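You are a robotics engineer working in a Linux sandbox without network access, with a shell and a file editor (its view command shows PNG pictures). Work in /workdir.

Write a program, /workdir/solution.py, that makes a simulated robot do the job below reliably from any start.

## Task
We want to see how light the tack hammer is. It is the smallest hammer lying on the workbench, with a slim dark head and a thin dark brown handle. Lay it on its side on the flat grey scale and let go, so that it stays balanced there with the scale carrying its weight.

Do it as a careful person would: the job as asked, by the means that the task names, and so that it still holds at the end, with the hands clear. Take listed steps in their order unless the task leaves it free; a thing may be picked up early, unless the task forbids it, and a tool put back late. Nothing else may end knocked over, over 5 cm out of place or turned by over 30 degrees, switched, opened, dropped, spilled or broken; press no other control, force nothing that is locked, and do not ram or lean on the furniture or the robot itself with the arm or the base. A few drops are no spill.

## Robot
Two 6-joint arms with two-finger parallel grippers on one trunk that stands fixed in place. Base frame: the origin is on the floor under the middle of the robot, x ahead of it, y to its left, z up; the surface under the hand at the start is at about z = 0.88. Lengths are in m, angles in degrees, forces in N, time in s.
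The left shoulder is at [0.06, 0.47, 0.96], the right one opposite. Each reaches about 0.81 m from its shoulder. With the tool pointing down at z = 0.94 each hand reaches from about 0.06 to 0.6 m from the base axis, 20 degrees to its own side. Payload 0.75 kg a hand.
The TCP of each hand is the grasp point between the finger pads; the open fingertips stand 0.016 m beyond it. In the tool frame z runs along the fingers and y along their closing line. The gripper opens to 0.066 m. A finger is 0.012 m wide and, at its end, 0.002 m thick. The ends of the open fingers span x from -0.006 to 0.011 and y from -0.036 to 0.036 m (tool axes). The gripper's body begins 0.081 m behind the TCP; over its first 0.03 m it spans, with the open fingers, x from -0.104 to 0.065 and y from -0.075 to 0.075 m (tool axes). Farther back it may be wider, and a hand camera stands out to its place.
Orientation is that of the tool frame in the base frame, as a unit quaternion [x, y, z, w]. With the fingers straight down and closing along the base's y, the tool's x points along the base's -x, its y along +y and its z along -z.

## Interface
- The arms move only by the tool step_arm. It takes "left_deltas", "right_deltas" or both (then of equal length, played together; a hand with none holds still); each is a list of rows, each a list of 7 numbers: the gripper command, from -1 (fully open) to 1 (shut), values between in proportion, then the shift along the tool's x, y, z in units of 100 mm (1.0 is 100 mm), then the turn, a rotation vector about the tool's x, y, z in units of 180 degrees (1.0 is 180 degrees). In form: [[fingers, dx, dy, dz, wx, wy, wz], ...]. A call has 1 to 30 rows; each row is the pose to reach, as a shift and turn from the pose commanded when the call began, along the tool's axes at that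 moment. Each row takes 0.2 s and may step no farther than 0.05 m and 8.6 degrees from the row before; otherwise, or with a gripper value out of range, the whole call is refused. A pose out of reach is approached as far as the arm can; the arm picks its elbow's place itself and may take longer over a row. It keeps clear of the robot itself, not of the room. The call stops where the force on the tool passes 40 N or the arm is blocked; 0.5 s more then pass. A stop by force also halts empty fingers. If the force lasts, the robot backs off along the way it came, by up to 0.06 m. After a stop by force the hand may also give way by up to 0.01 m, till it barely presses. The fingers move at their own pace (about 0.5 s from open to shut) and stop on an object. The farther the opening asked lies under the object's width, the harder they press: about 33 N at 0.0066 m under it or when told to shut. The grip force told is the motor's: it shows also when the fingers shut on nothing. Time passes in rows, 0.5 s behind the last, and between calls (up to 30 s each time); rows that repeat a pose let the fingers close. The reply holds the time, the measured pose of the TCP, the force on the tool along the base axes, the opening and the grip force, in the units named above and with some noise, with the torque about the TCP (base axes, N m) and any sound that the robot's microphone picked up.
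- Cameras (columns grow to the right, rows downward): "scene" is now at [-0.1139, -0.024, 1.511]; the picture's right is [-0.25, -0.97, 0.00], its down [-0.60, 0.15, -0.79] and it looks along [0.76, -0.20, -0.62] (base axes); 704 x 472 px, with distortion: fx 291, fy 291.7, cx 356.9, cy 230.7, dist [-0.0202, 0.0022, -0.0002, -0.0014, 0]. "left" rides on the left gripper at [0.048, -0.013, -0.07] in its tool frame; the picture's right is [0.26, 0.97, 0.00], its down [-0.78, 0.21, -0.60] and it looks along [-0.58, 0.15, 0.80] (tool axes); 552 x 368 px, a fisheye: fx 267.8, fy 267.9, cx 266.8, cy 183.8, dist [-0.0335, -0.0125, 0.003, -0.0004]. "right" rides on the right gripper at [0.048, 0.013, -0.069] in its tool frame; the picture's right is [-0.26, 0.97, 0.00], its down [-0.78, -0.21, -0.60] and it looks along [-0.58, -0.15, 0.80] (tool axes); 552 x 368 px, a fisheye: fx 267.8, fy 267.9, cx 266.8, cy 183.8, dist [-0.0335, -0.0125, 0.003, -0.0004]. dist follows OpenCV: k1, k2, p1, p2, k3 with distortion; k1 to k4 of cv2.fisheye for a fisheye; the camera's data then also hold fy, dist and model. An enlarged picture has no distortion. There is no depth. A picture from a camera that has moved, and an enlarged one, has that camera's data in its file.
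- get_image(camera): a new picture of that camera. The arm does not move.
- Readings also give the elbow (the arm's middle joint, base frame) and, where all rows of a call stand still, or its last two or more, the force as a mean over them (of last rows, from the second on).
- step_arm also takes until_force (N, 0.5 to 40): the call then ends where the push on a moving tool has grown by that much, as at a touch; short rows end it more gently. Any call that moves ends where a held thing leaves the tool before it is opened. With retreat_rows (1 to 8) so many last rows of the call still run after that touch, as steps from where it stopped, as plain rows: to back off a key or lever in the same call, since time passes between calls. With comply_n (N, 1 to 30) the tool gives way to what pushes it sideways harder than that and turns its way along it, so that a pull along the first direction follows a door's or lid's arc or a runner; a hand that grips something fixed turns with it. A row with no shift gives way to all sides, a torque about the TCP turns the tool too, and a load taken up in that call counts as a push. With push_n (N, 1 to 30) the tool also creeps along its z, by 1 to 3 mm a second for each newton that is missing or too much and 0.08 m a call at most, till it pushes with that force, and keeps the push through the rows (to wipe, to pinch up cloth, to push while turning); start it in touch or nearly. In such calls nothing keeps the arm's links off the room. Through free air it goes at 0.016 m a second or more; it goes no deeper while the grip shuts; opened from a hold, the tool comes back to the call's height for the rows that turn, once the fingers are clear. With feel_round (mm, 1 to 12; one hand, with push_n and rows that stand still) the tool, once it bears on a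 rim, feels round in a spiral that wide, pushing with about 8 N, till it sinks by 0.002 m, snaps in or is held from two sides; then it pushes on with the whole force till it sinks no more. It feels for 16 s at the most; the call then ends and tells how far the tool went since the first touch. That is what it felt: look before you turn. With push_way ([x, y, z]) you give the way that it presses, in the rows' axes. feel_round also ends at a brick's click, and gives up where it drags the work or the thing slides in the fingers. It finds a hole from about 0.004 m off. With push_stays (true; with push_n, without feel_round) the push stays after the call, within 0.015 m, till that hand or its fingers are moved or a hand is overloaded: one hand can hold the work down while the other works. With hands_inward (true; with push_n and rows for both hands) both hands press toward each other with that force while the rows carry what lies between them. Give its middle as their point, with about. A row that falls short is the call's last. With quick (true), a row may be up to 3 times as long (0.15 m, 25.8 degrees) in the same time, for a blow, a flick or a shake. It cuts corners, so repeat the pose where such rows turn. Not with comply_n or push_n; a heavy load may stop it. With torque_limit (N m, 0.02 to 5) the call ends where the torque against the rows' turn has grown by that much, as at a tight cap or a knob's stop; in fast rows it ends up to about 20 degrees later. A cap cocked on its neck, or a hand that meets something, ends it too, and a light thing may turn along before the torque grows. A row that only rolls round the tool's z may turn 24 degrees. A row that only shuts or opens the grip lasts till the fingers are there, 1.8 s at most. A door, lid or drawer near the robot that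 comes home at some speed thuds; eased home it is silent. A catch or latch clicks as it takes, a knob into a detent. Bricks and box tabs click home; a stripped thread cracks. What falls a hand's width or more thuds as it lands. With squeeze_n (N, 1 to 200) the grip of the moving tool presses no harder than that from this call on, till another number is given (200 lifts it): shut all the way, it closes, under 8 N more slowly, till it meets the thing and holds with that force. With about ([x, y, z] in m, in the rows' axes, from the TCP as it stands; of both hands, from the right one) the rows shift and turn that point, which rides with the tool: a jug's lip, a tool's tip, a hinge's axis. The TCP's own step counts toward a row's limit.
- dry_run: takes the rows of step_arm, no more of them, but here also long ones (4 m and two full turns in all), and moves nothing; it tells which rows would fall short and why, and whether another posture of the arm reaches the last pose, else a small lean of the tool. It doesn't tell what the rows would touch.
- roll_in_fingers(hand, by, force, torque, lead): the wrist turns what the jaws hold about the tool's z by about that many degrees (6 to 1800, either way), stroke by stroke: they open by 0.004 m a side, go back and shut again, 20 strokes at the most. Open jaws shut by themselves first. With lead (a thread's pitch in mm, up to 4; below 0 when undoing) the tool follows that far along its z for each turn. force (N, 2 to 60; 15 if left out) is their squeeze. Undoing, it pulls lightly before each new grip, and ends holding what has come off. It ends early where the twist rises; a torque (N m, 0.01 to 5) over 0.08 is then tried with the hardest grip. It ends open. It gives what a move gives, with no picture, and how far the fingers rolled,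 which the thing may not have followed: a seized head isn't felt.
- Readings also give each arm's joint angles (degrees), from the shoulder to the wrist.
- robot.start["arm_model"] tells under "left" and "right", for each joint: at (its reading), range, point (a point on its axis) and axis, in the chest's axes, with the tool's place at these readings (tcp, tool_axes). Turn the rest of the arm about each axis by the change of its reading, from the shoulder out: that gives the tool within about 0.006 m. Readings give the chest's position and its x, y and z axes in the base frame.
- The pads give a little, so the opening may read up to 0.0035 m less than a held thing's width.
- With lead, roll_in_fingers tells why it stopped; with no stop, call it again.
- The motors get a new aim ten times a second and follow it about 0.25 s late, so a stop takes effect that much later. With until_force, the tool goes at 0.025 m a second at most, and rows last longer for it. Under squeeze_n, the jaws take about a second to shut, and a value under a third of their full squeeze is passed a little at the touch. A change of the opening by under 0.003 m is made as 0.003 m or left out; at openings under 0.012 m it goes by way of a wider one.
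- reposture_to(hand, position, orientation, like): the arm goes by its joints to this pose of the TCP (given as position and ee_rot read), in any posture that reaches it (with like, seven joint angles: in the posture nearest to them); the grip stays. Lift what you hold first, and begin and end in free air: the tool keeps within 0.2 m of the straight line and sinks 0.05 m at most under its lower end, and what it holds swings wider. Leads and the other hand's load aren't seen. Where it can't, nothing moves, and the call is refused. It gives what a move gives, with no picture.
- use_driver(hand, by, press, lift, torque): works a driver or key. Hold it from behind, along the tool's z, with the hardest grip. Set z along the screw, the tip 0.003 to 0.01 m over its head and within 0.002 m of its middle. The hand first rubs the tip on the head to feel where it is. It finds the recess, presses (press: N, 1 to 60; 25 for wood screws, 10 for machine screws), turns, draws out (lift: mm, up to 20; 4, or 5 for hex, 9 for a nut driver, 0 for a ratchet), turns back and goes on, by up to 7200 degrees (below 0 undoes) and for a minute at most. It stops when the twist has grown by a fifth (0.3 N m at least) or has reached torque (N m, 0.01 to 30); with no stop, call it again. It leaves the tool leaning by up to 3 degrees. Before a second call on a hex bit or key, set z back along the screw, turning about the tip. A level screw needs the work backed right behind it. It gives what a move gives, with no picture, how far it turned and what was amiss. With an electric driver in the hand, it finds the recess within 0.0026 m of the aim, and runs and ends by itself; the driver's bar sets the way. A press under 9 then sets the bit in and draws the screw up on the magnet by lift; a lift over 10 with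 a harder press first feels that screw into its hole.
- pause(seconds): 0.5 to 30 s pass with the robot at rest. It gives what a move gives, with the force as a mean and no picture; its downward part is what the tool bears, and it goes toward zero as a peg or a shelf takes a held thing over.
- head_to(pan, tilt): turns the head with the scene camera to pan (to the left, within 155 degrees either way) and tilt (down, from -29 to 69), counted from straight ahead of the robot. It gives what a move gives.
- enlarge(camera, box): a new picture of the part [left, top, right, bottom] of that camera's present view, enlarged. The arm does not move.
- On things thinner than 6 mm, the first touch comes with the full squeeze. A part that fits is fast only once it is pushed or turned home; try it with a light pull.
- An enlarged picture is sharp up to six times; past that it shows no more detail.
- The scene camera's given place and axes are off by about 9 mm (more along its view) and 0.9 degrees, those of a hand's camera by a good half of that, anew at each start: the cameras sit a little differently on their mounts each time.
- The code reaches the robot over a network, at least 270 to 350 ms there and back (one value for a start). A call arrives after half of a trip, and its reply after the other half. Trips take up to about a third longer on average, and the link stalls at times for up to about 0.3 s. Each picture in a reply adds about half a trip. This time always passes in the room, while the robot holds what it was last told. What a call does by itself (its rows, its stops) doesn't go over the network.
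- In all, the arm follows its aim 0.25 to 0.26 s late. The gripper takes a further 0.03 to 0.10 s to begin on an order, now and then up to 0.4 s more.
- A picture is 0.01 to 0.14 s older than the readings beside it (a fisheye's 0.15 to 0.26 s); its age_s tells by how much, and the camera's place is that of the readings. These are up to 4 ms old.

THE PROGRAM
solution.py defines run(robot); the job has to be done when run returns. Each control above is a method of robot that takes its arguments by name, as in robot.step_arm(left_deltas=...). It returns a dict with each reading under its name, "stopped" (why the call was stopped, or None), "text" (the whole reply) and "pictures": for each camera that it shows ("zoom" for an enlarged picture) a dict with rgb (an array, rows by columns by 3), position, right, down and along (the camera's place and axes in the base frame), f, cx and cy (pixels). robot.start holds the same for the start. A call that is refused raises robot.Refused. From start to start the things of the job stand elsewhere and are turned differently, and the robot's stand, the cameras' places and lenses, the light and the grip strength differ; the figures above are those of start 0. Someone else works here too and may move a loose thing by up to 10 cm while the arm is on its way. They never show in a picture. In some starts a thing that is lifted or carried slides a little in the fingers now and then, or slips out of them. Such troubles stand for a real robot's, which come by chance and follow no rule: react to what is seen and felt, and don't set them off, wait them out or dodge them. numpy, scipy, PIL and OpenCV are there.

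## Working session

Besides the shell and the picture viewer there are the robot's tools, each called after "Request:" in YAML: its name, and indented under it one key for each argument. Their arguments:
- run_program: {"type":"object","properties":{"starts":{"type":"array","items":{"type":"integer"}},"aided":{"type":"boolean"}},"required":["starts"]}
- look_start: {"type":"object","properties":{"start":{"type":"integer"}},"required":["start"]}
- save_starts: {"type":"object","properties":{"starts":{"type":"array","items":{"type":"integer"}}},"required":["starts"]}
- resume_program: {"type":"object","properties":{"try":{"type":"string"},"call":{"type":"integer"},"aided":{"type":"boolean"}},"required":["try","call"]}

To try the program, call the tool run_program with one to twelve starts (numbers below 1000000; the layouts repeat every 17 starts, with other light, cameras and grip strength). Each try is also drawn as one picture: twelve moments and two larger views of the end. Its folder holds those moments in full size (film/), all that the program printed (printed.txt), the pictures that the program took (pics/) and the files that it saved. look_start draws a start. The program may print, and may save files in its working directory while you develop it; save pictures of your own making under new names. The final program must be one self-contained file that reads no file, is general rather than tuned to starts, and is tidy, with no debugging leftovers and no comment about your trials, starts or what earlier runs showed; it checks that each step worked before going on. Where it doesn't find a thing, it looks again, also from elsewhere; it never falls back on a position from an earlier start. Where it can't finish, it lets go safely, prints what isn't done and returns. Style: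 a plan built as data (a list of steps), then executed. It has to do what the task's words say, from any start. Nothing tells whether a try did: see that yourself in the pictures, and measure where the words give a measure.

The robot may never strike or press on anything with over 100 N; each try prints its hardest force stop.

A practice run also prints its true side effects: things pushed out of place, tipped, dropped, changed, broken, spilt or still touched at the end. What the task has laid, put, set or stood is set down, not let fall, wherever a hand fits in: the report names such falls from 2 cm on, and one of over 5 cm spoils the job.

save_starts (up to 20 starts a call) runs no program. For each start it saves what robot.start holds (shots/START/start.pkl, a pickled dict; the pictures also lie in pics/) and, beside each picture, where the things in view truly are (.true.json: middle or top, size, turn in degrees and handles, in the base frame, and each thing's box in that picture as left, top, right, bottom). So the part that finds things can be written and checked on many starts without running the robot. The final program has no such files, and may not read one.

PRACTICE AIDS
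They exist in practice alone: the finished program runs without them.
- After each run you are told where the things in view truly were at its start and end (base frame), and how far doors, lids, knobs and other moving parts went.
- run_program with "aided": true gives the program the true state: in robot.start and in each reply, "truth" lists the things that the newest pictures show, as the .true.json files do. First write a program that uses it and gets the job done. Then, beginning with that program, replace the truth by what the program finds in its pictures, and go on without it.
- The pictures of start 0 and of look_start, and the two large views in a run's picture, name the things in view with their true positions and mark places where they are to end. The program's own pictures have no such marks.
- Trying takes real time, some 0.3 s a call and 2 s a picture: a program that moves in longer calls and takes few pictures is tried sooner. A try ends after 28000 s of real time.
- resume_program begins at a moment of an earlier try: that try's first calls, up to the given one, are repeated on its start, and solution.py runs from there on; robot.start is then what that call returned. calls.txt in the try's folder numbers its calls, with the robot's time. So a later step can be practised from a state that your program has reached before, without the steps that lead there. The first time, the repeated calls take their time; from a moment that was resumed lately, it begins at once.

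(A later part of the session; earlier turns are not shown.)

View /tmp/a.png

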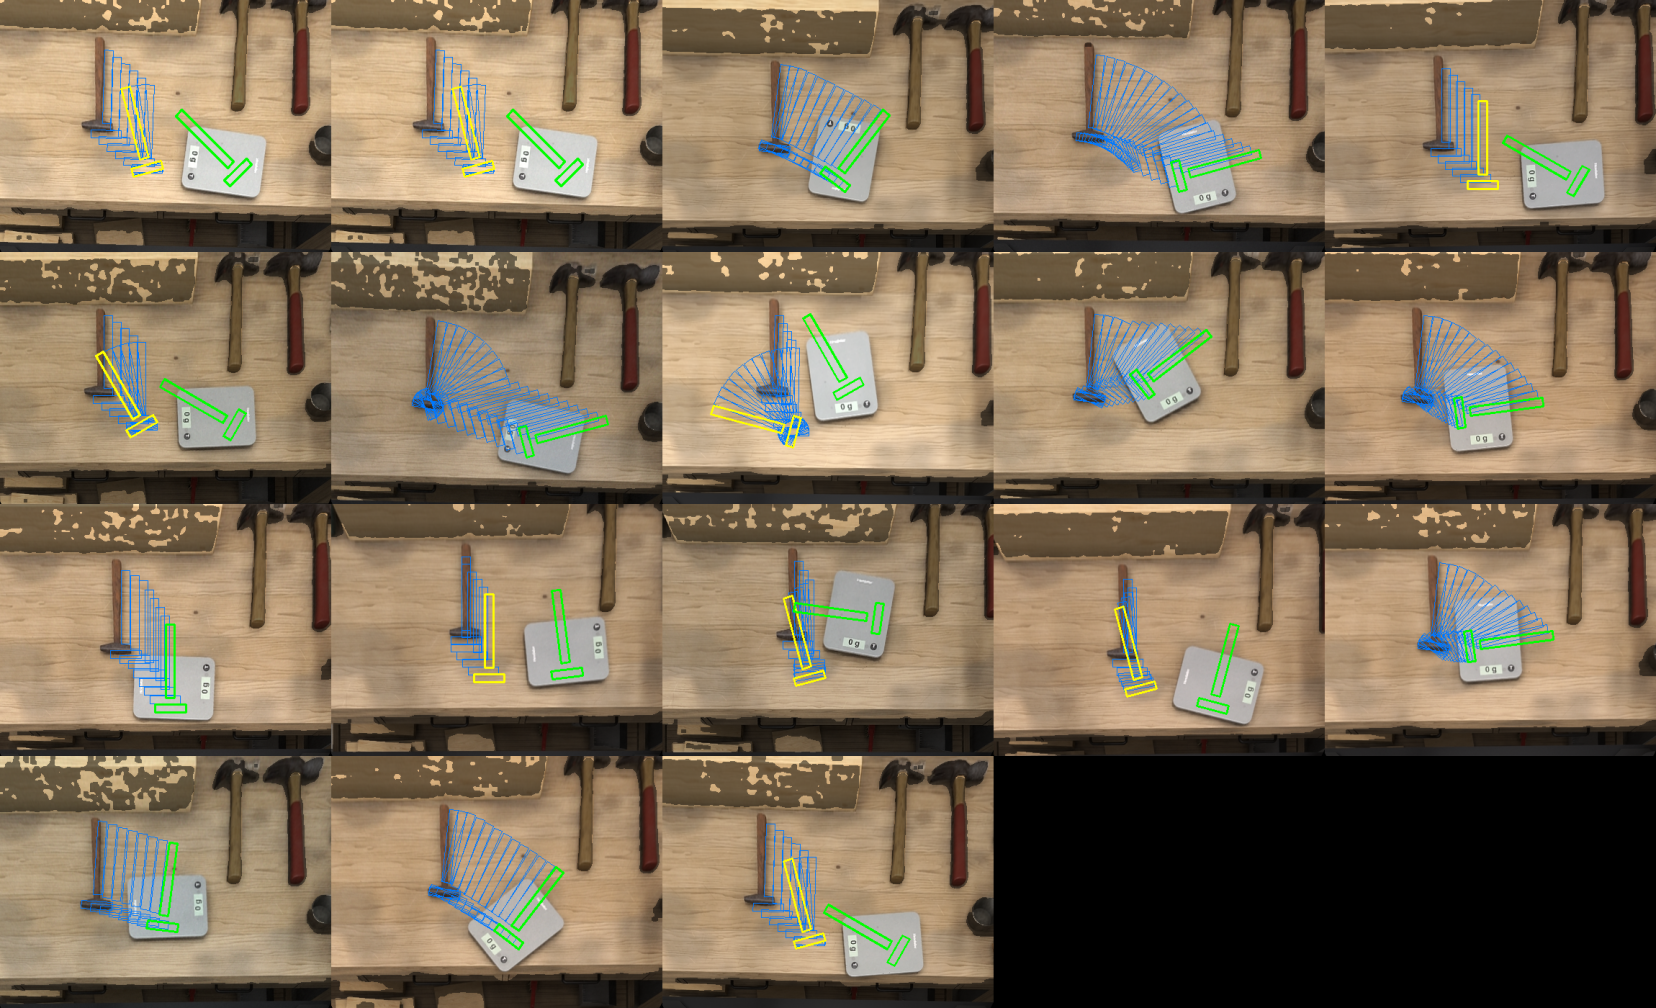

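```bash
cd /workdir && wc dev/main.py && cat dev/main.py | sed -n 1,420p
```

```text
  769  3958 35613 dev/main.py
"""Lay the tack hammer on its side on the bench scale.

Each round builds a plan (a list of steps) from what is known and executes it:
survey the bench, take the hammer, or lay it down. If the hand that takes the
hammer reaches no good place on the scale, it lays the hammer on free bench for
the other hand. A step that fails ends its round, and the next one plans afresh.

A pose on the bench is (x, y, heading in radians). The hammer's pose is the
middle of its head, heading along the handle. The scale's pose is the middle of
its top, heading toward the display.
"""
import itertools
from typing import NamedTuple

import cv2
import numpy as np
from scipy import ndimage, optimize
from scipy.spatial.transform import Rotation

# The things, in metres and in their own axes.
BENCH_Z = 0.88
SCALE_HEIGHT = 0.018
SCALE_Z = BENCH_Z + SCALE_HEIGHT
SCALE_HALF = (0.11, 0.085)
DISPLAY_AT, DISPLAY_HALF = (0.083, 0.0), (0.013, 0.031)
BUTTON_AT, BUTTON_RADIUS = (0.086, 0.055), 0.011
HEAD_HALF = (0.011, 0.0425)
HANDLE_END = 0.233
HANDLE_WIDTHS = (0.012, 0.029)
HAMMER_AXIS_HEIGHT = 0.01
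HAMMER_MIDDLE = [(0.111, 0.0)]
HEAD_OUTLINE = np.array([(u, v) for u in (-0.011, 0.011) for v in np.linspace(-0.0425, 0.0425, 5)])
HANDLE_OUTLINE = np.array([(u, v) for u in np.linspace(0.03, HANDLE_END, 12) for v in (-0.012, 0.012)])
OUTLINE = np.vstack([HEAD_OUTLINE, HANDLE_OUTLINE])

# The robot and its ways.
SIDES = {"left": 1, "right": -1}
WORK_AREA = ((0.14, -0.48), (0.84, 0.44))
PARKS = ((0.28, 0.42, 1.08), (0.26, 0.56, 1.12))
HEAD_AIMS = ((0, 48), (20, 40), (-20, 54))
FULL_OPENING = 0.066
RELEASE_OPENING = 0.05
TIP_HEIGHT = 0.019
LOOK_OFFSETS = ((0.04, 0.0, -0.11), (0.025, 0.0, -0.06))
CARRY_HEIGHT = 0.045
TOUCH_STEP = 0.003
MAX_ROUNDS = 45
MAX_TROUBLES = 10


class Trouble(Exception):
    """A step did not work."""


# ---------------------------------------------------------------- geometry

def wrap(angle):
    return (angle + np.pi) % (2 * np.pi) - np.pi


def to_world(poses, points):
    """Base coordinates (..., n, 2) of n points given in the axes of poses (..., 3)."""
    x, y, heading = np.moveaxis(np.asarray(poses, float)[..., None, :], -1, 0)
    u, v = np.asarray(points, float).T
    cos, sin = np.cos(heading), np.sin(heading)
    return np.stack([x + cos * u - sin * v, y + sin * u + cos * v], -1)


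def to_local(pose, points):
    """Points of the base frame in the axes of one pose."""
    cos, sin = np.cos(pose[2]), np.sin(pose[2])
    return (points - pose[:2]) @ np.array([[cos, -sin], [sin, cos]])


def lattice(*axes):
    """All combinations of the axes' values, one per row."""
    return np.stack(np.meshgrid(*axes, indexing="ij"), -1).reshape(-1, len(axes))


def box_distance(points, half, centre=(0.0, 0.0)):
    """Signed distance of points from a rectangle, below zero inside it."""
    beyond = np.abs(points - np.asarray(centre)) - half
    return np.linalg.norm(np.maximum(beyond, 0), axis=-1) + np.minimum(beyond.max(-1), 0)


def head_distance(points):
    return box_distance(points, HEAD_HALF)


def handle_distance(points):
    half_width = np.interp(points[..., 0], (0.03, 0.15), (0.0085, 0.0125))
    return np.maximum(np.abs(points[..., 1]) - half_width,
                      np.abs(points[..., 0] - HANDLE_END / 2) - HANDLE_END / 2)


def scale_distance(points):
    corner = 0.018
    return box_distance(points, np.subtract(SCALE_HALF, corner)) - corner


def button_margin(scale, poses, outline):
    """How far an outline at these poses lies from the tare button."""
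    points = to_local(scale, to_world(poses, outline))
    return np.linalg.norm(points - BUTTON_AT, axis=-1).min(-1) - BUTTON_RADIUS


def margin_inside(scale, poses, outline):
    """How far all of an outline at these poses lies inside the scale's edge."""
    return -scale_distance(to_local(scale, to_world(poses, outline))).max(-1)


def margin_outside(scale, poses, outline):
    """How far all of an outline at these poses lies outside the scale's edge."""
    return scale_distance(to_local(scale, to_world(poses, outline))).min(-1)


def surfaces_under(scale, hammer, outline):
    """The heights, lowest first, at which a part of the hammer may find its support."""
    gap = margin_outside(scale, hammer, outline)
    return np.array([BENCH_Z, SCALE_Z])[[gap > -0.012, gap < 0.012]]


def between(poses, spacing):
    """Poses along a chain, so close that no part of the hammer moves farther than spacing."""
    chain = [poses[0]]
    for start, end in zip(poses[:-1], poses[1:]):
        travel = np.linalg.norm(end[:2] - start[:2]) + HANDLE_END * abs(end[2] - start[2])
        chain.extend(np.linspace(start, end, int(travel / spacing) + 2)[1:])
    return np.array(chain)


def tool_rotation(heading, tilt=0.0, lean=0.0):
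    """Fingers down astride a handle, tilted toward its end and leaning round it (degrees)."""
    turn = Rotation.from_euler("ZXY", [np.degrees(heading), lean, -tilt], degrees=True)
    return turn * Rotation.from_quat([0, 1, 0, 0])


# ------------------------------------------------------------------ seeing

def project(picture, points):
    """Pixels at which a picture shows points of the base frame."""
    axes = np.array([picture["right"], picture["down"], picture["along"]])
    x, y, z = np.moveaxis((np.asarray(points) - picture["position"]) @ axes.T, -1, 0)
    k = picture.get("dist")
    if picture.get("model") == "fisheye":
        radius = np.hypot(x, y) + 1e-12
        angle = np.arctan2(radius, z)
        gain = angle * np.polyval([*k[::-1], 1], angle ** 2) / radius
        u, v = x * gain, y * gain
    else:
        u, v = x / z, y / z
        if k is not None:
            r2 = u * u + v * v
            gain = np.polyval([k[4], k[1], k[0], 1], r2)
            u, v = (u * gain + 2 * k[2] * u * v + k[3] * (r2 + 2 * u * u),
                    v * gain + 2 * k[3] * u * v + k[2] * (r2 + 2 * v * v))
    return np.stack([picture["f"] * u + picture["cx"],
                     picture.get("fy", picture["f"]) * v + picture["cy"]], -1)


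def colours_at(picture, points, z):
    """Colours (rows, columns, 3) of a grid of points at height z; black outside the picture."""
    pixels = project(picture, np.dstack([points, np.full(points.shape[:2], z)]))
    return cv2.remap(np.asarray(picture["rgb"], np.float32), pixels.astype(np.float32), None,
                     cv2.INTER_LINEAR)


def ramp(values, zero_at, one_at):
    return np.clip((values - zero_at) / (one_at - zero_at), 0, 1)


def hammer_template(length):
    """Points, and weights for two parts: a marked head and handle, each in an unmarked ring."""
    points = lattice(np.arange(-0.03, length, 0.002), np.arange(-0.06, 0.061, 0.002))
    head, handle = head_distance(points), handle_distance(points)
    ring = np.abs(np.minimum(head, handle) - 0.008) < 0.006
    front = points[:, 0] < 0.022
    parts = ((head < -0.001, ring & front), ((handle < -0.001) & ~front, ring & ~front))
    weights = np.array([inside / inside.sum() - around / around.sum() for inside, around in parts])
    return points[weights.any(0)], weights[:, weights.any(0)]


def scale_template():
    """Points, and weights for a marked top with a soft edge that forgives a little error in size."""
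    points = lattice(np.arange(-0.14, 0.141, 0.002), np.arange(-0.116, 0.117, 0.002))
    depth = -scale_distance(points) / 0.01
    edge = depth * np.exp(-depth ** 2 / 2)
    inner, outer, top = np.maximum(edge, 0), np.minimum(edge, 0), depth > 0
    return points, np.array([inner / inner.sum() - outer / outer.sum() + 0.5 * top / top.sum()]) / 1.25


WHOLE_HAMMER = hammer_template(0.26)
HAMMER_FRONT = hammer_template(0.14)
SCALE_TOP = scale_template()
GOOD_FIT = 0.43


class TopView:
    """A picture redrawn as a map of a level plane, its colours relative to the bench's wood."""
    CELL = 0.002

    def __init__(self, picture, z, area=WORK_AREA):
        self.origin = np.array(area[0])
        xs, ys = (np.arange(low, high, self.CELL) for low, high in zip(*area))
        self.points = lattice(xs, ys).reshape(len(xs), len(ys), 2)
        colours = colours_at(picture, self.points, z)
        red, green, blue = np.moveaxis(np.log(cv2.GaussianBlur(colours, (0, 0), 0.8) + 4), -1, 0)
        wood = green >= np.percentile(green, 90) - 0.7
        wood &= red - blue >= np.percentile((red - blue)[wood], 75) - 0.2
        self.light, self.red, self.warmth, self.yellow = (
            feature - np.median(feature[wood])
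            for feature in (green, red - green, red - blue, 2 * green - red - blue))

    def sample(self, layer, points):
        cells = np.moveaxis((points - self.origin) / self.CELL, -1, 0)
        return ndimage.map_coordinates(layer, cells, order=1)

    def match(self, layer, points, weights):
        """The weighted sum of a layer at points round each of its cells."""
        cells = np.round(points / self.CELL).astype(int)
        corner = cells.min(0)
        kernel = np.zeros(cells.max(0) - corner + 1, np.float32)
        np.add.at(kernel, tuple((cells - corner).T), weights)
        return cv2.filter2D(layer.astype(np.float32), -1, kernel, anchor=(int(-corner[1]), int(-corner[0])),
                            borderType=cv2.BORDER_CONSTANT)

    def fit(self, layers, template, headings):
        """The pose at which a template's parts match their layers best, and its worst part's score."""
        points, weights = template
        parts = list(zip(layers, weights))

        def peak(heading):
            turned = to_world((0, 0, heading), points)
            total = sum(self.match(layer, turned, part) for layer, part in parts)
            return total.max(), *self.points[np.unravel_index(total.argmax(), total.shape)], heading

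        def scores(pose):
            return [part @ self.sample(layer, to_world(pose, points)) for layer, part in parts]

        rough = np.array(max(map(peak, headings))[1:])
        simplex = rough + np.vstack([np.zeros(3), np.diag([0.003, 0.003, 0.03])])
        best = optimize.minimize(lambda pose: -sum(scores(pose)), rough, method="Nelder-Mead",
                                 options={"initial_simplex": simplex, "xatol": 2e-4, "fatol": 1e-4}).x
        return np.array([*best[:2], wrap(best[2])]), min(scores(best))

    def hammer_layers(self):
        """Where slim dark steel shows, and where dark red-brown wood does."""
        disc = cv2.getStructuringElement(cv2.MORPH_ELLIPSE, (35, 35))
        darkness = cv2.morphologyEx(self.light, cv2.MORPH_BLACKHAT, disc)
        steel = ramp(darkness, 0.25, 0.55) * ramp(self.red, 0.14, 0.08)
        brown = ramp(self.red, 0.03, 0.09) * ramp(self.red, 0.35, 0.25) * ramp(self.light, -0.12, -0.3)
        return steel, brown

    def scale_layers(self):
        """+1/2 for light grey, -1/2 for wood, 0 where something dark is in the way."""
        return [(ramp(self.warmth, -0.12, -0.28) - 0.5) * ramp(self.light, -0.5, -0.3)]

    def dark_spot(self, place):
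        """How much darker than all round it a button-sized spot near the place is."""
        centres = place + lattice(*[np.arange(-0.008, 0.0081, 0.002)] * 2)[:, None]
        angles = np.radians(np.arange(0, 360, 15))
        circle = BUTTON_RADIUS * np.column_stack([np.cos(angles), np.sin(angles)])
        spot, ring = (self.sample(self.light, centres + size * circle) for size in (0.6, 1.5))
        return max(0.0, np.max(ring.min(-1) - spot.mean(-1)))

    def bare_bench(self, smoothing):
        light, red, warmth, yellow = (cv2.GaussianBlur(layer, (0, 0), smoothing)
                                      for layer in (self.light, self.red, self.warmth, self.yellow))
        return (light > -0.5) & (red < 0.06) & (np.abs(warmth) < 0.15) & (yellow < 0.055)


def find_hammer(picture):
    """The hammer's pose in a picture of the whole work area, or None."""
    view = TopView(picture, BENCH_Z + HAMMER_AXIS_HEIGHT)
    pose, score = view.fit(view.hammer_layers(), WHOLE_HAMMER, np.radians(np.arange(0, 360, 4)))
    return pose if score > GOOD_FIT else None


def find_hammer_near(picture, expected, surface):
    """The hammer's pose close to where it is expected, or None."""
    middle = to_world(expected, [(0.05, 0.0)])[0]
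    view = TopView(picture, surface + HAMMER_AXIS_HEIGHT, (middle - 0.18, middle + 0.18))
    headings = expected[2] + np.radians(np.arange(-32, 33, 4))
    pose, score = view.fit(view.hammer_layers(), HAMMER_FRONT, headings)
    return pose if score > GOOD_FIT else None


def hammer_has_left(picture, hammer, surface):
    """Whether bare bench shows where the hammer lay. The arm may hide most of that place."""
    view = TopView(picture, surface + HAMMER_AXIS_HEIGHT)
    spine = np.vstack([lattice([0.0], np.arange(-0.032, 0.033, 0.004)),
                       lattice(np.arange(0.004, HANDLE_END - 0.008, 0.004), [0.0])])
    bare = view.bare_bench(smoothing=0.5) & (view.light > -0.3)
    return view.sample(bare.astype(float), to_world(hammer, spine)).sum() > 2


def find_scale(picture, earlier=None):
    """The scale's pose, or None. With its button hidden it faces as it did earlier."""
    view = TopView(picture, SCALE_Z)
    pose, score = view.fit(view.scale_layers(), SCALE_TOP, np.radians(np.arange(0, 180, 4)))
    if score < GOOD_FIT:
        return None
    both_ways = np.array([pose, (*pose[:2], wrap(pose[2] + np.pi))])
    votes = [view.dark_spot(to_world(way, [BUTTON_AT])[0]) for way in both_ways]
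    if np.ptp(votes) > 0.2:
        return both_ways[np.argmax(votes)]
    if earlier is None:
        return None
    return both_ways[np.abs(wrap(both_ways[:, 2] - earlier[2])).argmin()]


def display_shows_weight(picture, scale):
    """Whether the display's figures are wider than a lone zero with its unit."""
    across, along = np.arange(-0.008, 0.0081, 0.0005), np.arange(-0.027, 0.0271, 0.0005)
    points = to_world(scale, lattice(across, along) + DISPLAY_AT).reshape(len(across), len(along), 2)
    green = colours_at(picture, points, SCALE_Z)[..., 1]
    inked = along[(green < 0.65 * np.percentile(green, 85)).mean(0) > 0.1]
    return inked.size > 0 and np.ptp(inked) > 0.036


class Room:
    """How far each place is from the bench's edge and from all things but hammer and scale."""

    def __init__(self, picture, hammer, scale):
        self.view = TopView(picture, BENCH_Z + HAMMER_AXIS_HEIGHT)
        at_hammer = to_local(hammer, self.view.points)
        free = (self.view.bare_bench(smoothing=2.0)
                | (np.minimum(head_distance(at_hammer), handle_distance(at_hammer)) < 0.018)
                | (scale_distance(to_local(scale, self.view.points)) < 0.02))
        taken = ndimage.binary_opening(~free, np.ones((5, 5)))
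        self.distance = ndimage.distance_transform_edt(~taken) * TopView.CELL

    def around(self, poses, outline):
        return self.view.sample(self.distance, to_world(poses, outline)).min(-1)


# ---------------------------------------------------------------- planning

class Grip(NamedTuple):
    """A way to hold the handle: with which hand, how far from the head, at which angles."""
    hand: str
    along: float
    tilt: float
    lean: float

    def cost(self):
        """Best is near the balance point, with the wrist set back a little."""
        return 100 * (self.along - 0.04) + ((self.tilt - 20) / 20) ** 2 + abs(self.lean) / 5

    def tool_pose(self, hammer, z):
        point = to_world(hammer, [(self.along, 0.0)])[0]
        return np.array([*point, z]), tool_rotation(hammer[2], self.tilt, self.lean)

    def fingers(self):
        """The strip that the open fingertips sweep, in the hammer's axes."""
        return lattice([self.along - 0.005, self.along + 0.015], np.linspace(-0.036, 0.036, 5))


GRIPS = [Grip(*choice) for choice in itertools.product(
    SIDES, (0.04, 0.05, 0.065), (-15, 0, 10, 20, 25, 30, 35), (0, -8, 8))]


class Move(NamedTuple):
    """Where the hammer is taken next, with which grip and by which poses."""
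    cost: float
    grip: Grip
    path: np.ndarray
    onto_scale: bool


def shortfall(margin, wanted, least=-np.inf):
    """A cost that is 0 at the wanted margin, 1 a centimetre under it, infinite under the least."""
    return np.where(margin < least, np.inf, (np.maximum(wanted - margin, 0) / 0.01) ** 2)


class Planner:
    """Chooses the next move of the hammer for the bench as it was last seen."""
    RELAY_COST = 3.0
    MISS_COST = 3.0

    def __init__(self, arms, hammer, scale, room):
        self.arms, self.hammer, self.scale, self.room = arms, hammer, scale, room

    def reach_cost(self, grip, poses, height, least=0.012):
        """An arm near full stretch holds its height badly, so it keeps some length to spare."""
        arm = self.arms[grip.hand]
        forward, left, up = -arm.hand_length * tool_rotation(0, grip.tilt, grip.lean).apply([0, 0, 1])
        wrist = to_world(poses + arm.offset, [(grip.along + forward, left)])[..., 0, :] - arm.shoulder[:2]
        rise = BENCH_Z + TIP_HEIGHT + height + up - arm.shoulder[2]
        spare = arm.length - np.hypot(np.linalg.norm(wrist, axis=-1), rise)
        roll = np.abs(poses[..., 2] - np.arctan2(wrist[..., 1], wrist[..., 0]))
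        return np.where(roll > np.radians(150), np.inf, 0.5 * shortfall(spare, 0.05, least) + 0.2 * roll ** 2)

    def pick_cost(self, grip, missed):
        """The fingers keep off the button and the scale's edge, and off places where they missed."""
        fingers = grip.fingers()
        off_edge = abs(margin_outside(self.scale, self.hammer, fingers))
        return float(grip.cost() + 0.5 * self.reach_cost(grip, self.hammer, 0.025, least=0.003)
                     + 3 * shortfall(button_margin(self.scale, self.hammer, fingers), 0.02)
                     + shortfall(off_edge, 0.01)
                     + self.MISS_COST * sum(grip.along == miss.along for miss in missed))

    def scale_places(self):
        """Poses on the scale and their costs: central, off the button and display, clear of things."""
        offsets = np.arange(-0.09, 0.091, 0.0075)
        grid = lattice(offsets, offsets, np.radians(np.arange(-150, 151, 7.5)))
        poses = np.column_stack([to_world(self.scale, grid[:, :2]), grid[:, 2]])
        outline = to_local(self.scale, to_world(poses, OUTLINE))
        off_centre = to_local(self.scale, to_world(poses, [(0.055, 0.0)]))[:, 0]
        costs = (shortfall(margin_inside(self.scale, poses, HEAD_OUTLINE), 0.028, 0.012)
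                 + shortfall(margin_inside(self.scale, poses, HAMMER_MIDDLE), 0.028, 0.01)
                 + shortfall(button_margin(self.scale, poses, OUTLINE), 0.045, 0.025)
                 + shortfall(self.room.around(poses, HANDLE_OUTLINE), 0.045, 0.02)
                 + 0.5 * shortfall(box_distance(outline, DISPLAY_HALF, DISPLAY_AT).min(-1), 0.018)
                 + (np.linalg.norm(off_centre, axis=-1) / 0.025) ** 2)
        return poses[np.isfinite(costs)], costs[np.isfinite(costs)]

    def bench_places(self):
        """Poses on free bench and their costs."""
        poses = lattice(np.arange(0.22, 0.56, 0.015), np.arange(-0.3, 0.301, 0.015),
```

```bash
cd /workdir && sed -n 420,900p dev/main.py
```

```text
        poses = lattice(np.arange(0.22, 0.56, 0.015), np.arange(-0.3, 0.301, 0.015),
                        np.radians(np.arange(-90, 91, 15)))
        costs = (0.3 * shortfall(self.room.around(poses, HEAD_OUTLINE), 0.09, 0.055)
                 + shortfall(self.room.around(poses, HANDLE_OUTLINE), 0.045, 0.02)
                 + shortfall(margin_outside(self.scale, poses, OUTLINE), 0.045, 0.02)
                 + 2 * np.linalg.norm(poses[:, :2] - self.hammer[:2], axis=-1))
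        return poses[np.isfinite(costs)], costs[np.isfinite(costs)]

    def route(self, grip, goal):
        """The cost of the cheapest path to the goal through one pose on the way, and that path."""
        routes = []
        for shifted, turned, back in itertools.product((0.5, 0, 1), (0.5, 0, 1), (0, 0.04, 0.08, -0.04)):
            via = self.hammer + (goal - self.hammer) * (shifted, shifted, turned) - (back, 0, 0)
            path = between([self.hammer, via, goal], 0.03)
            costs = (shortfall(self.room.around(path, OUTLINE), 0.03)
                     + 0.2 * shortfall(self.room.around(path, HEAD_OUTLINE), 0.06)
                     + 0.2 * shortfall(button_margin(self.scale, path, HEAD_OUTLINE), 0.02)
                     + 0.1 * shortfall(button_margin(self.scale, path, HANDLE_OUTLINE), 0.01)
                     + 0.1 * self.reach_cost(grip, path, CARRY_HEIGHT, least=-np.inf) + 0.05)
            routes.append((0.2 * costs[1:].sum(), path))
        return min(routes, key=lambda route: route[0])

    def best_move(self, grips, poses, costs, onto_scale):
        """The cheapest move to one of the poses with one of the grips (a dict of their costs)."""
        choices = []
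        for grip, grip_cost in grips.items():
            totals = grip_cost + costs + self.reach_cost(grip, poses, CARRY_HEIGHT)
            choices += [(totals[i], grip, poses[i]) for i in np.argsort(totals)[:8] if np.isfinite(totals[i])]
        moves = []
        for total, grip, goal in sorted(choices, key=lambda choice: choice[0])[:10]:
            route_cost, path = self.route(grip, goal)
            moves.append(Move(total + route_cost, grip, path, onto_scale))
        return min(moves, key=lambda move: move.cost, default=None)

    def next_move(self, held=None, missed=()):
        """Straight onto the scale, or to a place from which a new grip does that better, or None."""
        grips = {held: 0.0} if held else {grip: self.pick_cost(grip, missed) for grip in GRIPS}
        on_scale, scale_costs = self.scale_places()
        on_bench, bench_costs = self.bench_places()
        onward = np.full(len(on_bench), np.inf)
        for grip in GRIPS:
            laying = np.min(scale_costs + self.reach_cost(grip, on_scale, CARRY_HEIGHT), initial=np.inf)
            taking = grip.cost() + self.reach_cost(grip, on_bench, 0.025, least=0.025)
            onward = np.minimum(onward, taking + laying)
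        moves = [self.best_move(grips, on_scale, scale_costs, True),
                 self.best_move(grips, on_bench, bench_costs + onward + self.RELAY_COST, False)]
        return min(filter(None, moves), key=lambda move: move.cost, default=None)


# ------------------------------------------------------------------ moving

class Arm:
    """One arm. Its joints are soft and sticky, so every move starts from the measured pose.

    The offset is what has to be added to a pose seen by the scene camera to get
    the pose at which this arm finds the thing.
    """

    def __init__(self, robot, hand):
        self.robot, self.hand = robot, hand
        model = robot.start["arm_model"][hand]
        shoulder, elbow, wrist = np.array(model["point"])[[1, 3, 5]]
        self.shoulder = shoulder + robot.start["chest position"]
        self.length = np.linalg.norm(elbow - shoulder) + np.linalg.norm(wrist - elbow)
        self.hand_length = np.linalg.norm(model["tcp"] - wrist)
        self.offset = np.zeros(3)
        self.fingers = -1.0
        self.read(robot.start)

    def read(self, reply):
        self.position = np.array(reply[f"{self.hand}_position"])
        self.rotation = Rotation.from_quat(reply[f"{self.hand}_ee_rot"])
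        self.opening = reply[f"{self.hand}_grip_width"]
        self.push_up = reply[f"{self.hand}_ft_force"][2]

    def holds_handle(self):
        return HANDLE_WIDTHS[0] < self.opening < HANDLE_WIDTHS[1]

    def send(self, rows):
        rows = [[self.fingers, *map(float, row)] for row in rows]
        reply = self.robot.step_arm(**{f"{self.hand}_deltas": rows})
        self.read(reply)
        if reply["stopped"]:
            raise Trouble(reply["stopped"])

    def move(self, position, rotation=None, stride=0.03):
        """One straight move toward a pose; without a rotation the hand doesn't turn."""
        back = self.rotation.inv()
        shift = back.apply(position - self.position)
        turn = np.zeros(3) if rotation is None else (back * rotation).as_rotvec(degrees=True)
        count = int(max(np.linalg.norm(shift) / stride, np.linalg.norm(turn) / (200 * stride))) + 1
        whole = np.concatenate([shift / 0.1, turn / 180])
        self.send([whole * row / count for row in range(1, min(count, 30) + 1)])

    def go(self, position, rotation=None, tolerance=0.005, stride=0.03):
        """Moves, and corrects what is left, until the hand is at the pose."""
        for _ in range(5):
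            self.move(position, rotation, stride)
            miss = np.linalg.norm(position - self.position)
            if miss < tolerance:
                return
        if miss > tolerance + 0.012:
            raise Trouble(f"the {self.hand} hand stays {miss * 1000:.0f} mm off its aim")

    def set_opening(self, width):
        self.fingers = 1 - 2 * width / FULL_OPENING
        self.send(np.zeros((3, 6)))

    def rise_to(self, z):
        for _ in range(5):
            if self.position[2] > z - 0.007:
                return
            self.move(np.array([*self.position[:2], z]), stride=0.01)
        raise Trouble(f"the {self.hand} hand doesn't rise")

    def touch_down(self, expected):
        """Sinks in small steps until the hand no longer follows; returns its height there.

        Friction also holds the hand for a while, so a standstill counts only under
        a clear load, or near the expected height if it lasts or the load has grown.
        """
        heights = [self.position[2]]
        while heights[-1] > expected - 0.02 and len(heights) < 60:
            self.move(self.position - (0, 0, TOUCH_STEP))
            height = self.position[2]
            steps_standing = sum(earlier < height + TOUCH_STEP / 2 for earlier in heights)
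            arrived = height < min(expected + 0.012, heights[0] - 0.005)
            loaded = self.push_up > (9 if arrived else 15)
            if (loaded and steps_standing >= 2) or (arrived and steps_standing >= 5):
                return height
            heights.append(height)
        raise Trouble(f"the {self.hand} hand felt no surface")

    def ease_off(self):
        """Takes the pressure back until the fingertips just leave the surface."""
        pressed = self.position[2]
        for _ in range(15):
            self.move(self.position + (0, 0, TOUCH_STEP))
            if self.position[2] > pressed + 0.0005:
                return

    def park(self, place):
        """Lets go, rises clear of what lies on the bench and leaves the scene camera's view."""
        spot = np.multiply(place, (1, SIDES[self.hand], 1))
        if self.fingers > 0:
            self.set_opening(RELEASE_OPENING)
        self.rise_to(SCALE_Z + TIP_HEIGHT + 0.04)
        if self.position[2] < BENCH_Z + 0.12:
            self.move(self.position + self.rotation.apply([0.04, 0, -0.06]))
        if np.linalg.norm(spot - self.position) > 0.03:
            self.go(spot, tool_rotation(0), tolerance=0.02, stride=0.035)


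# ----------------------------------------------------------------- the job

class Hold(NamedTuple):
    """The hammer in a hand: the grip, where it was taken, and the hand's height on the bench."""
    grip: Grip
    taken_from: np.ndarray
    bench_level: float


class Job:
    """What is known about the bench and the hands, and the steps that a plan is made of."""

    def __init__(self, robot):
        self.robot = robot
        self.arms = {hand: Arm(robot, hand) for hand in SIDES}
        self.scene = self.hammer = self.scale = self.room = self.hold = None
        self.missed = []
        self.scale_in_view = self.laid = self.done = False

    @property
    def holder(self):
        return self.arms[self.hold.grip.hand]

    # Plans

    def plan(self):
        """The steps of the next round, each as its name and its arguments."""
        if self.hammer is None:
            return [("survey",), ("check_result",)]
        planner = Planner(self.arms, self.hammer, self.scale, self.room)
        if self.hold is None:
            move = planner.next_move(missed=self.missed)
            if move is None:
                return [("fail", "no hand can take the hammer to the scale")]
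            return [("sight", move.grip), ("grasp", move.grip)]
        move = planner.next_move(held=self.hold.grip) if self.scale_in_view else None
        if move is None:
            return self.plan_to_put_back()
        return [("lift",), ("carry", move.path), ("check_scale",), ("set_down", move.onto_scale)]

    def plan_to_put_back(self):
        path = between([self.hammer, self.hold.taken_from], 0.03)
        return [("lift",), ("carry", path), ("set_down", False)]

    def execute(self, steps):
        """Runs steps until one fails; returns whether all of them worked."""
        try:
            for name, *arguments in steps:
                getattr(self, name)(*arguments)
        except (Trouble, self.robot.Refused) as trouble:
            print(trouble)
            return False
        return True

    # Looking

    def enlarged(self, area):
        corners = [(x, y, BENCH_Z) for x, y in lattice(*zip(*area))]
        pixels = np.clip(project(self.scene, corners), 0, self.scene["rgb"].shape[1::-1])
        box = [int(value) for value in (*pixels.min(0), *pixels.max(0))]
        return self.robot.enlarge(camera="scene", box=box)["pictures"]["zoom"]

    def clear_view(self, place=PARKS[0]):
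        for arm in sorted(self.arms.values(), key=lambda arm: arm.position[2]):
            arm.park(place)

    def survey(self):
        """Finds hammer and scale, if need be with the head aimed and the arms parked elsewhere."""
        for place, (pan, tilt) in itertools.product(PARKS, HEAD_AIMS):
            self.clear_view(place)
            self.robot.head_to(pan=pan, tilt=tilt)
            self.scene = self.robot.get_image(camera="scene")["pictures"]["scene"]
            picture = self.enlarged(WORK_AREA)
            hammer, scale = find_hammer(picture), find_scale(picture, self.scale)
            if hammer is not None and scale is not None:
                hammer = find_hammer_near(picture, hammer, surfaces_under(scale, hammer, HEAD_OUTLINE)[0])
            if hammer is not None and scale is not None:
                self.hammer, self.scale, self.room = hammer, scale, Room(picture, hammer, scale)
                self.scale_in_view = True
                return
        raise Trouble(f"the {'hammer' if hammer is None else 'scale'} is not to be seen")

    def check_result(self):
        """Done if the hammer was set down, lies well inside the scale and touches nothing else."""
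        if not self.laid:
            return
        self.done = (margin_inside(self.scale, self.hammer, HEAD_OUTLINE) > 0.002
                     and margin_inside(self.scale, self.hammer, HAMMER_MIDDLE) > 0.005
                     and button_margin(self.scale, self.hammer, OUTLINE) > 0.004
                     and self.room.around(self.hammer, HANDLE_OUTLINE) > 0.008)
        if not self.done:
            raise Trouble("the hammer doesn't lie well on the scale yet")
        close_up = self.enlarged((self.scale[:2] - 0.15, self.scale[:2] + 0.15))
        if not display_shows_weight(close_up, self.scale):
            print("no weight could be made out on the display")

    def check_scale(self):
        """The scale has to be where the plan took it to be."""
        scale = find_scale(self.enlarged(WORK_AREA), self.scale)
        if scale is None:
            self.scale_in_view = False
            raise Trouble("the scale is not to be seen past the arm")
        corners = lattice(*[(-half, half) for half in SCALE_HALF])
        if np.linalg.norm(to_world(scale, corners) - to_world(self.scale, corners), axis=-1).max() > 0.015:
            self.scale = scale
            raise Trouble("the scale has moved")

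    # Handling

    def sight(self, grip):
        """Closes in on the hammer, measuring with the hand's camera where it lies for this arm."""
        arm = self.arms[grip.hand]
        surfaces = surfaces_under(self.scale, self.hammer, HEAD_OUTLINE)
        seen = self.hammer + arm.offset
        self.laid = False
        arm.set_opening(FULL_OPENING)
        for back in LOOK_OFFSETS:
            position, rotation = grip.tool_pose(seen, surfaces[-1] + TIP_HEIGHT)
            arm.go(position + rotation.apply(back), rotation, tolerance=0.01)
            self.robot.pause(seconds=0.5)
            picture = self.robot.get_image(camera=grip.hand)["pictures"][grip.hand]
            seen = find_hammer_near(picture, seen, surfaces[0])
            if (seen is None or np.linalg.norm(seen[:2] - self.hammer[:2]) > 0.07
                    or hammer_has_left(self.enlarged(WORK_AREA), self.hammer, surfaces[0])):
                raise Trouble("the hammer is no longer where it was seen")
        arm.offset = np.array([*(seen - self.hammer)[:2], wrap(seen[2] - self.hammer[2])])

    def grasp(self, grip):
        """Feels for the surface with the open fingers astride the handle, then shuts them."""
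        arm = self.arms[grip.hand]
        surfaces = surfaces_under(self.scale, self.hammer, grip.fingers())
        for height in (0.04, 0.025):
            pose = grip.tool_pose(self.hammer + arm.offset, surfaces[-1] + TIP_HEIGHT + height)
            arm.go(*pose, tolerance=0.006, stride=0.015)
        touched = arm.touch_down(surfaces[0] + TIP_HEIGHT)
        surface = surfaces[np.abs(surfaces + TIP_HEIGHT - touched).argmin()]
        if touched < surface + TIP_HEIGHT + 0.014:
            arm.move(arm.position + (0, 0, 2 * TOUCH_STEP))
            arm.set_opening(0.0)
        if not arm.holds_handle():
            self.missed.append(grip)
            raise Trouble("the fingers missed the handle")
        self.hold = Hold(grip, self.hammer, touched - (surface - BENCH_Z))

    def check_hold(self):
        if not self.holder.holds_handle():
            raise Trouble("the handle has left the fingers")

    def lift(self):
        self.holder.rise_to(self.hold.bench_level + CARRY_HEIGHT - 0.003)
        self.check_hold()

    def carry(self, path):
        """Carries low and in short moves, each of which corrects the height."""
        for pose in path[1:]:
            aim = self.hold.grip.tool_pose(pose + self.holder.offset, self.hold.bench_level + CARRY_HEIGHT)
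            self.holder.move(*aim, stride=0.015)
            self.hammer = pose
            self.check_hold()
        if np.linalg.norm(aim[0][:2] - self.holder.position[:2]) > 0.007:
            self.holder.go(*aim, tolerance=0.008, stride=0.015)

    def set_down(self, onto_scale):
        """Lowers the hammer until it is felt to rest, and only then lets go."""
        self.holder.touch_down(self.hold.bench_level + (SCALE_HEIGHT if onto_scale else 0.0))
        self.holder.ease_off()
        self.check_hold()
        self.holder.set_opening(RELEASE_OPENING)
        self.hold, self.hammer, self.laid = None, None, onto_scale

    # Failing

    def fail(self, reason):
        raise Trouble(reason)

    def take_stock(self):
        """After a failed step: keeps a hammer that is still held, otherwise looks afresh."""
        if self.hold is None or not self.holder.holds_handle():
            self.hold = self.hammer = None


def run(robot):
    job = Job(robot)
    troubles = 0
    for _ in range(MAX_ROUNDS):
        if job.done or troubles == MAX_TROUBLES:
            break
        if not job.execute(job.plan()):
            troubles += 1
            job.take_stock()
    if job.done:
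        print("done: the tack hammer lies on the scale")
        return
    if job.hold:
        job.execute(job.plan_to_put_back())
    job.execute([("clear_view",)])
    print("not done: the tack hammer is not confirmed to lie on the scale")
```

```bash
cd /workdir && sed -n 900,1400p dev/main.py; cat dev/wrap.py; ls dev
```

```text
import pickle as _pk
class _Rec:
    def __init__(s, r):
        s._r = r; s.start = r.start; s.Refused = r.Refused; s.log = [('start', {}, r.start)]
    def __getattr__(s, n):
        f = getattr(s._r, n)
        def g(**k):
            rep = f(**k); s.log.append((n, k, rep)); return rep
        return g
_run = run
_HOOK = globals().get('_HOOK')
def run(robot):
    rec = _Rec(robot)
    _exec = Job.execute
    def execute(self, steps):
        for st in steps:
            off = self.holder.offset if self.hold else self.arms[st[1].hand].offset if st[0] == 'grasp' else np.zeros(3)
            rec.log.append(('step', {'name': st[0], 'args': [tuple(a) if isinstance(a, tuple) else a for a in st[1:]], 'hammer': self.hammer, 'scale': self.scale, 'offset': off, 'table_z': self.hold.bench_level if self.hold else 0.0}, {}))
            if not _exec(self, [st]): return False
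            if _HOOK: _HOOK(self, st)
        return True
    Job.execute = execute
    try:
        _run(rec)
    finally:
        Job.execute = _exec
        _pk.dump(rec.log, open('log.pkl', 'wb'))
base.py
cam.py
cmd.py
e1.py
e2.py
main.py
main_v1.py
t_false.py
t_photo.py
t_place.py
t_plan.py
t_plan2.py
t_scale.py
t_touch.py
t_vision.py
trace.py
wrap.py
```

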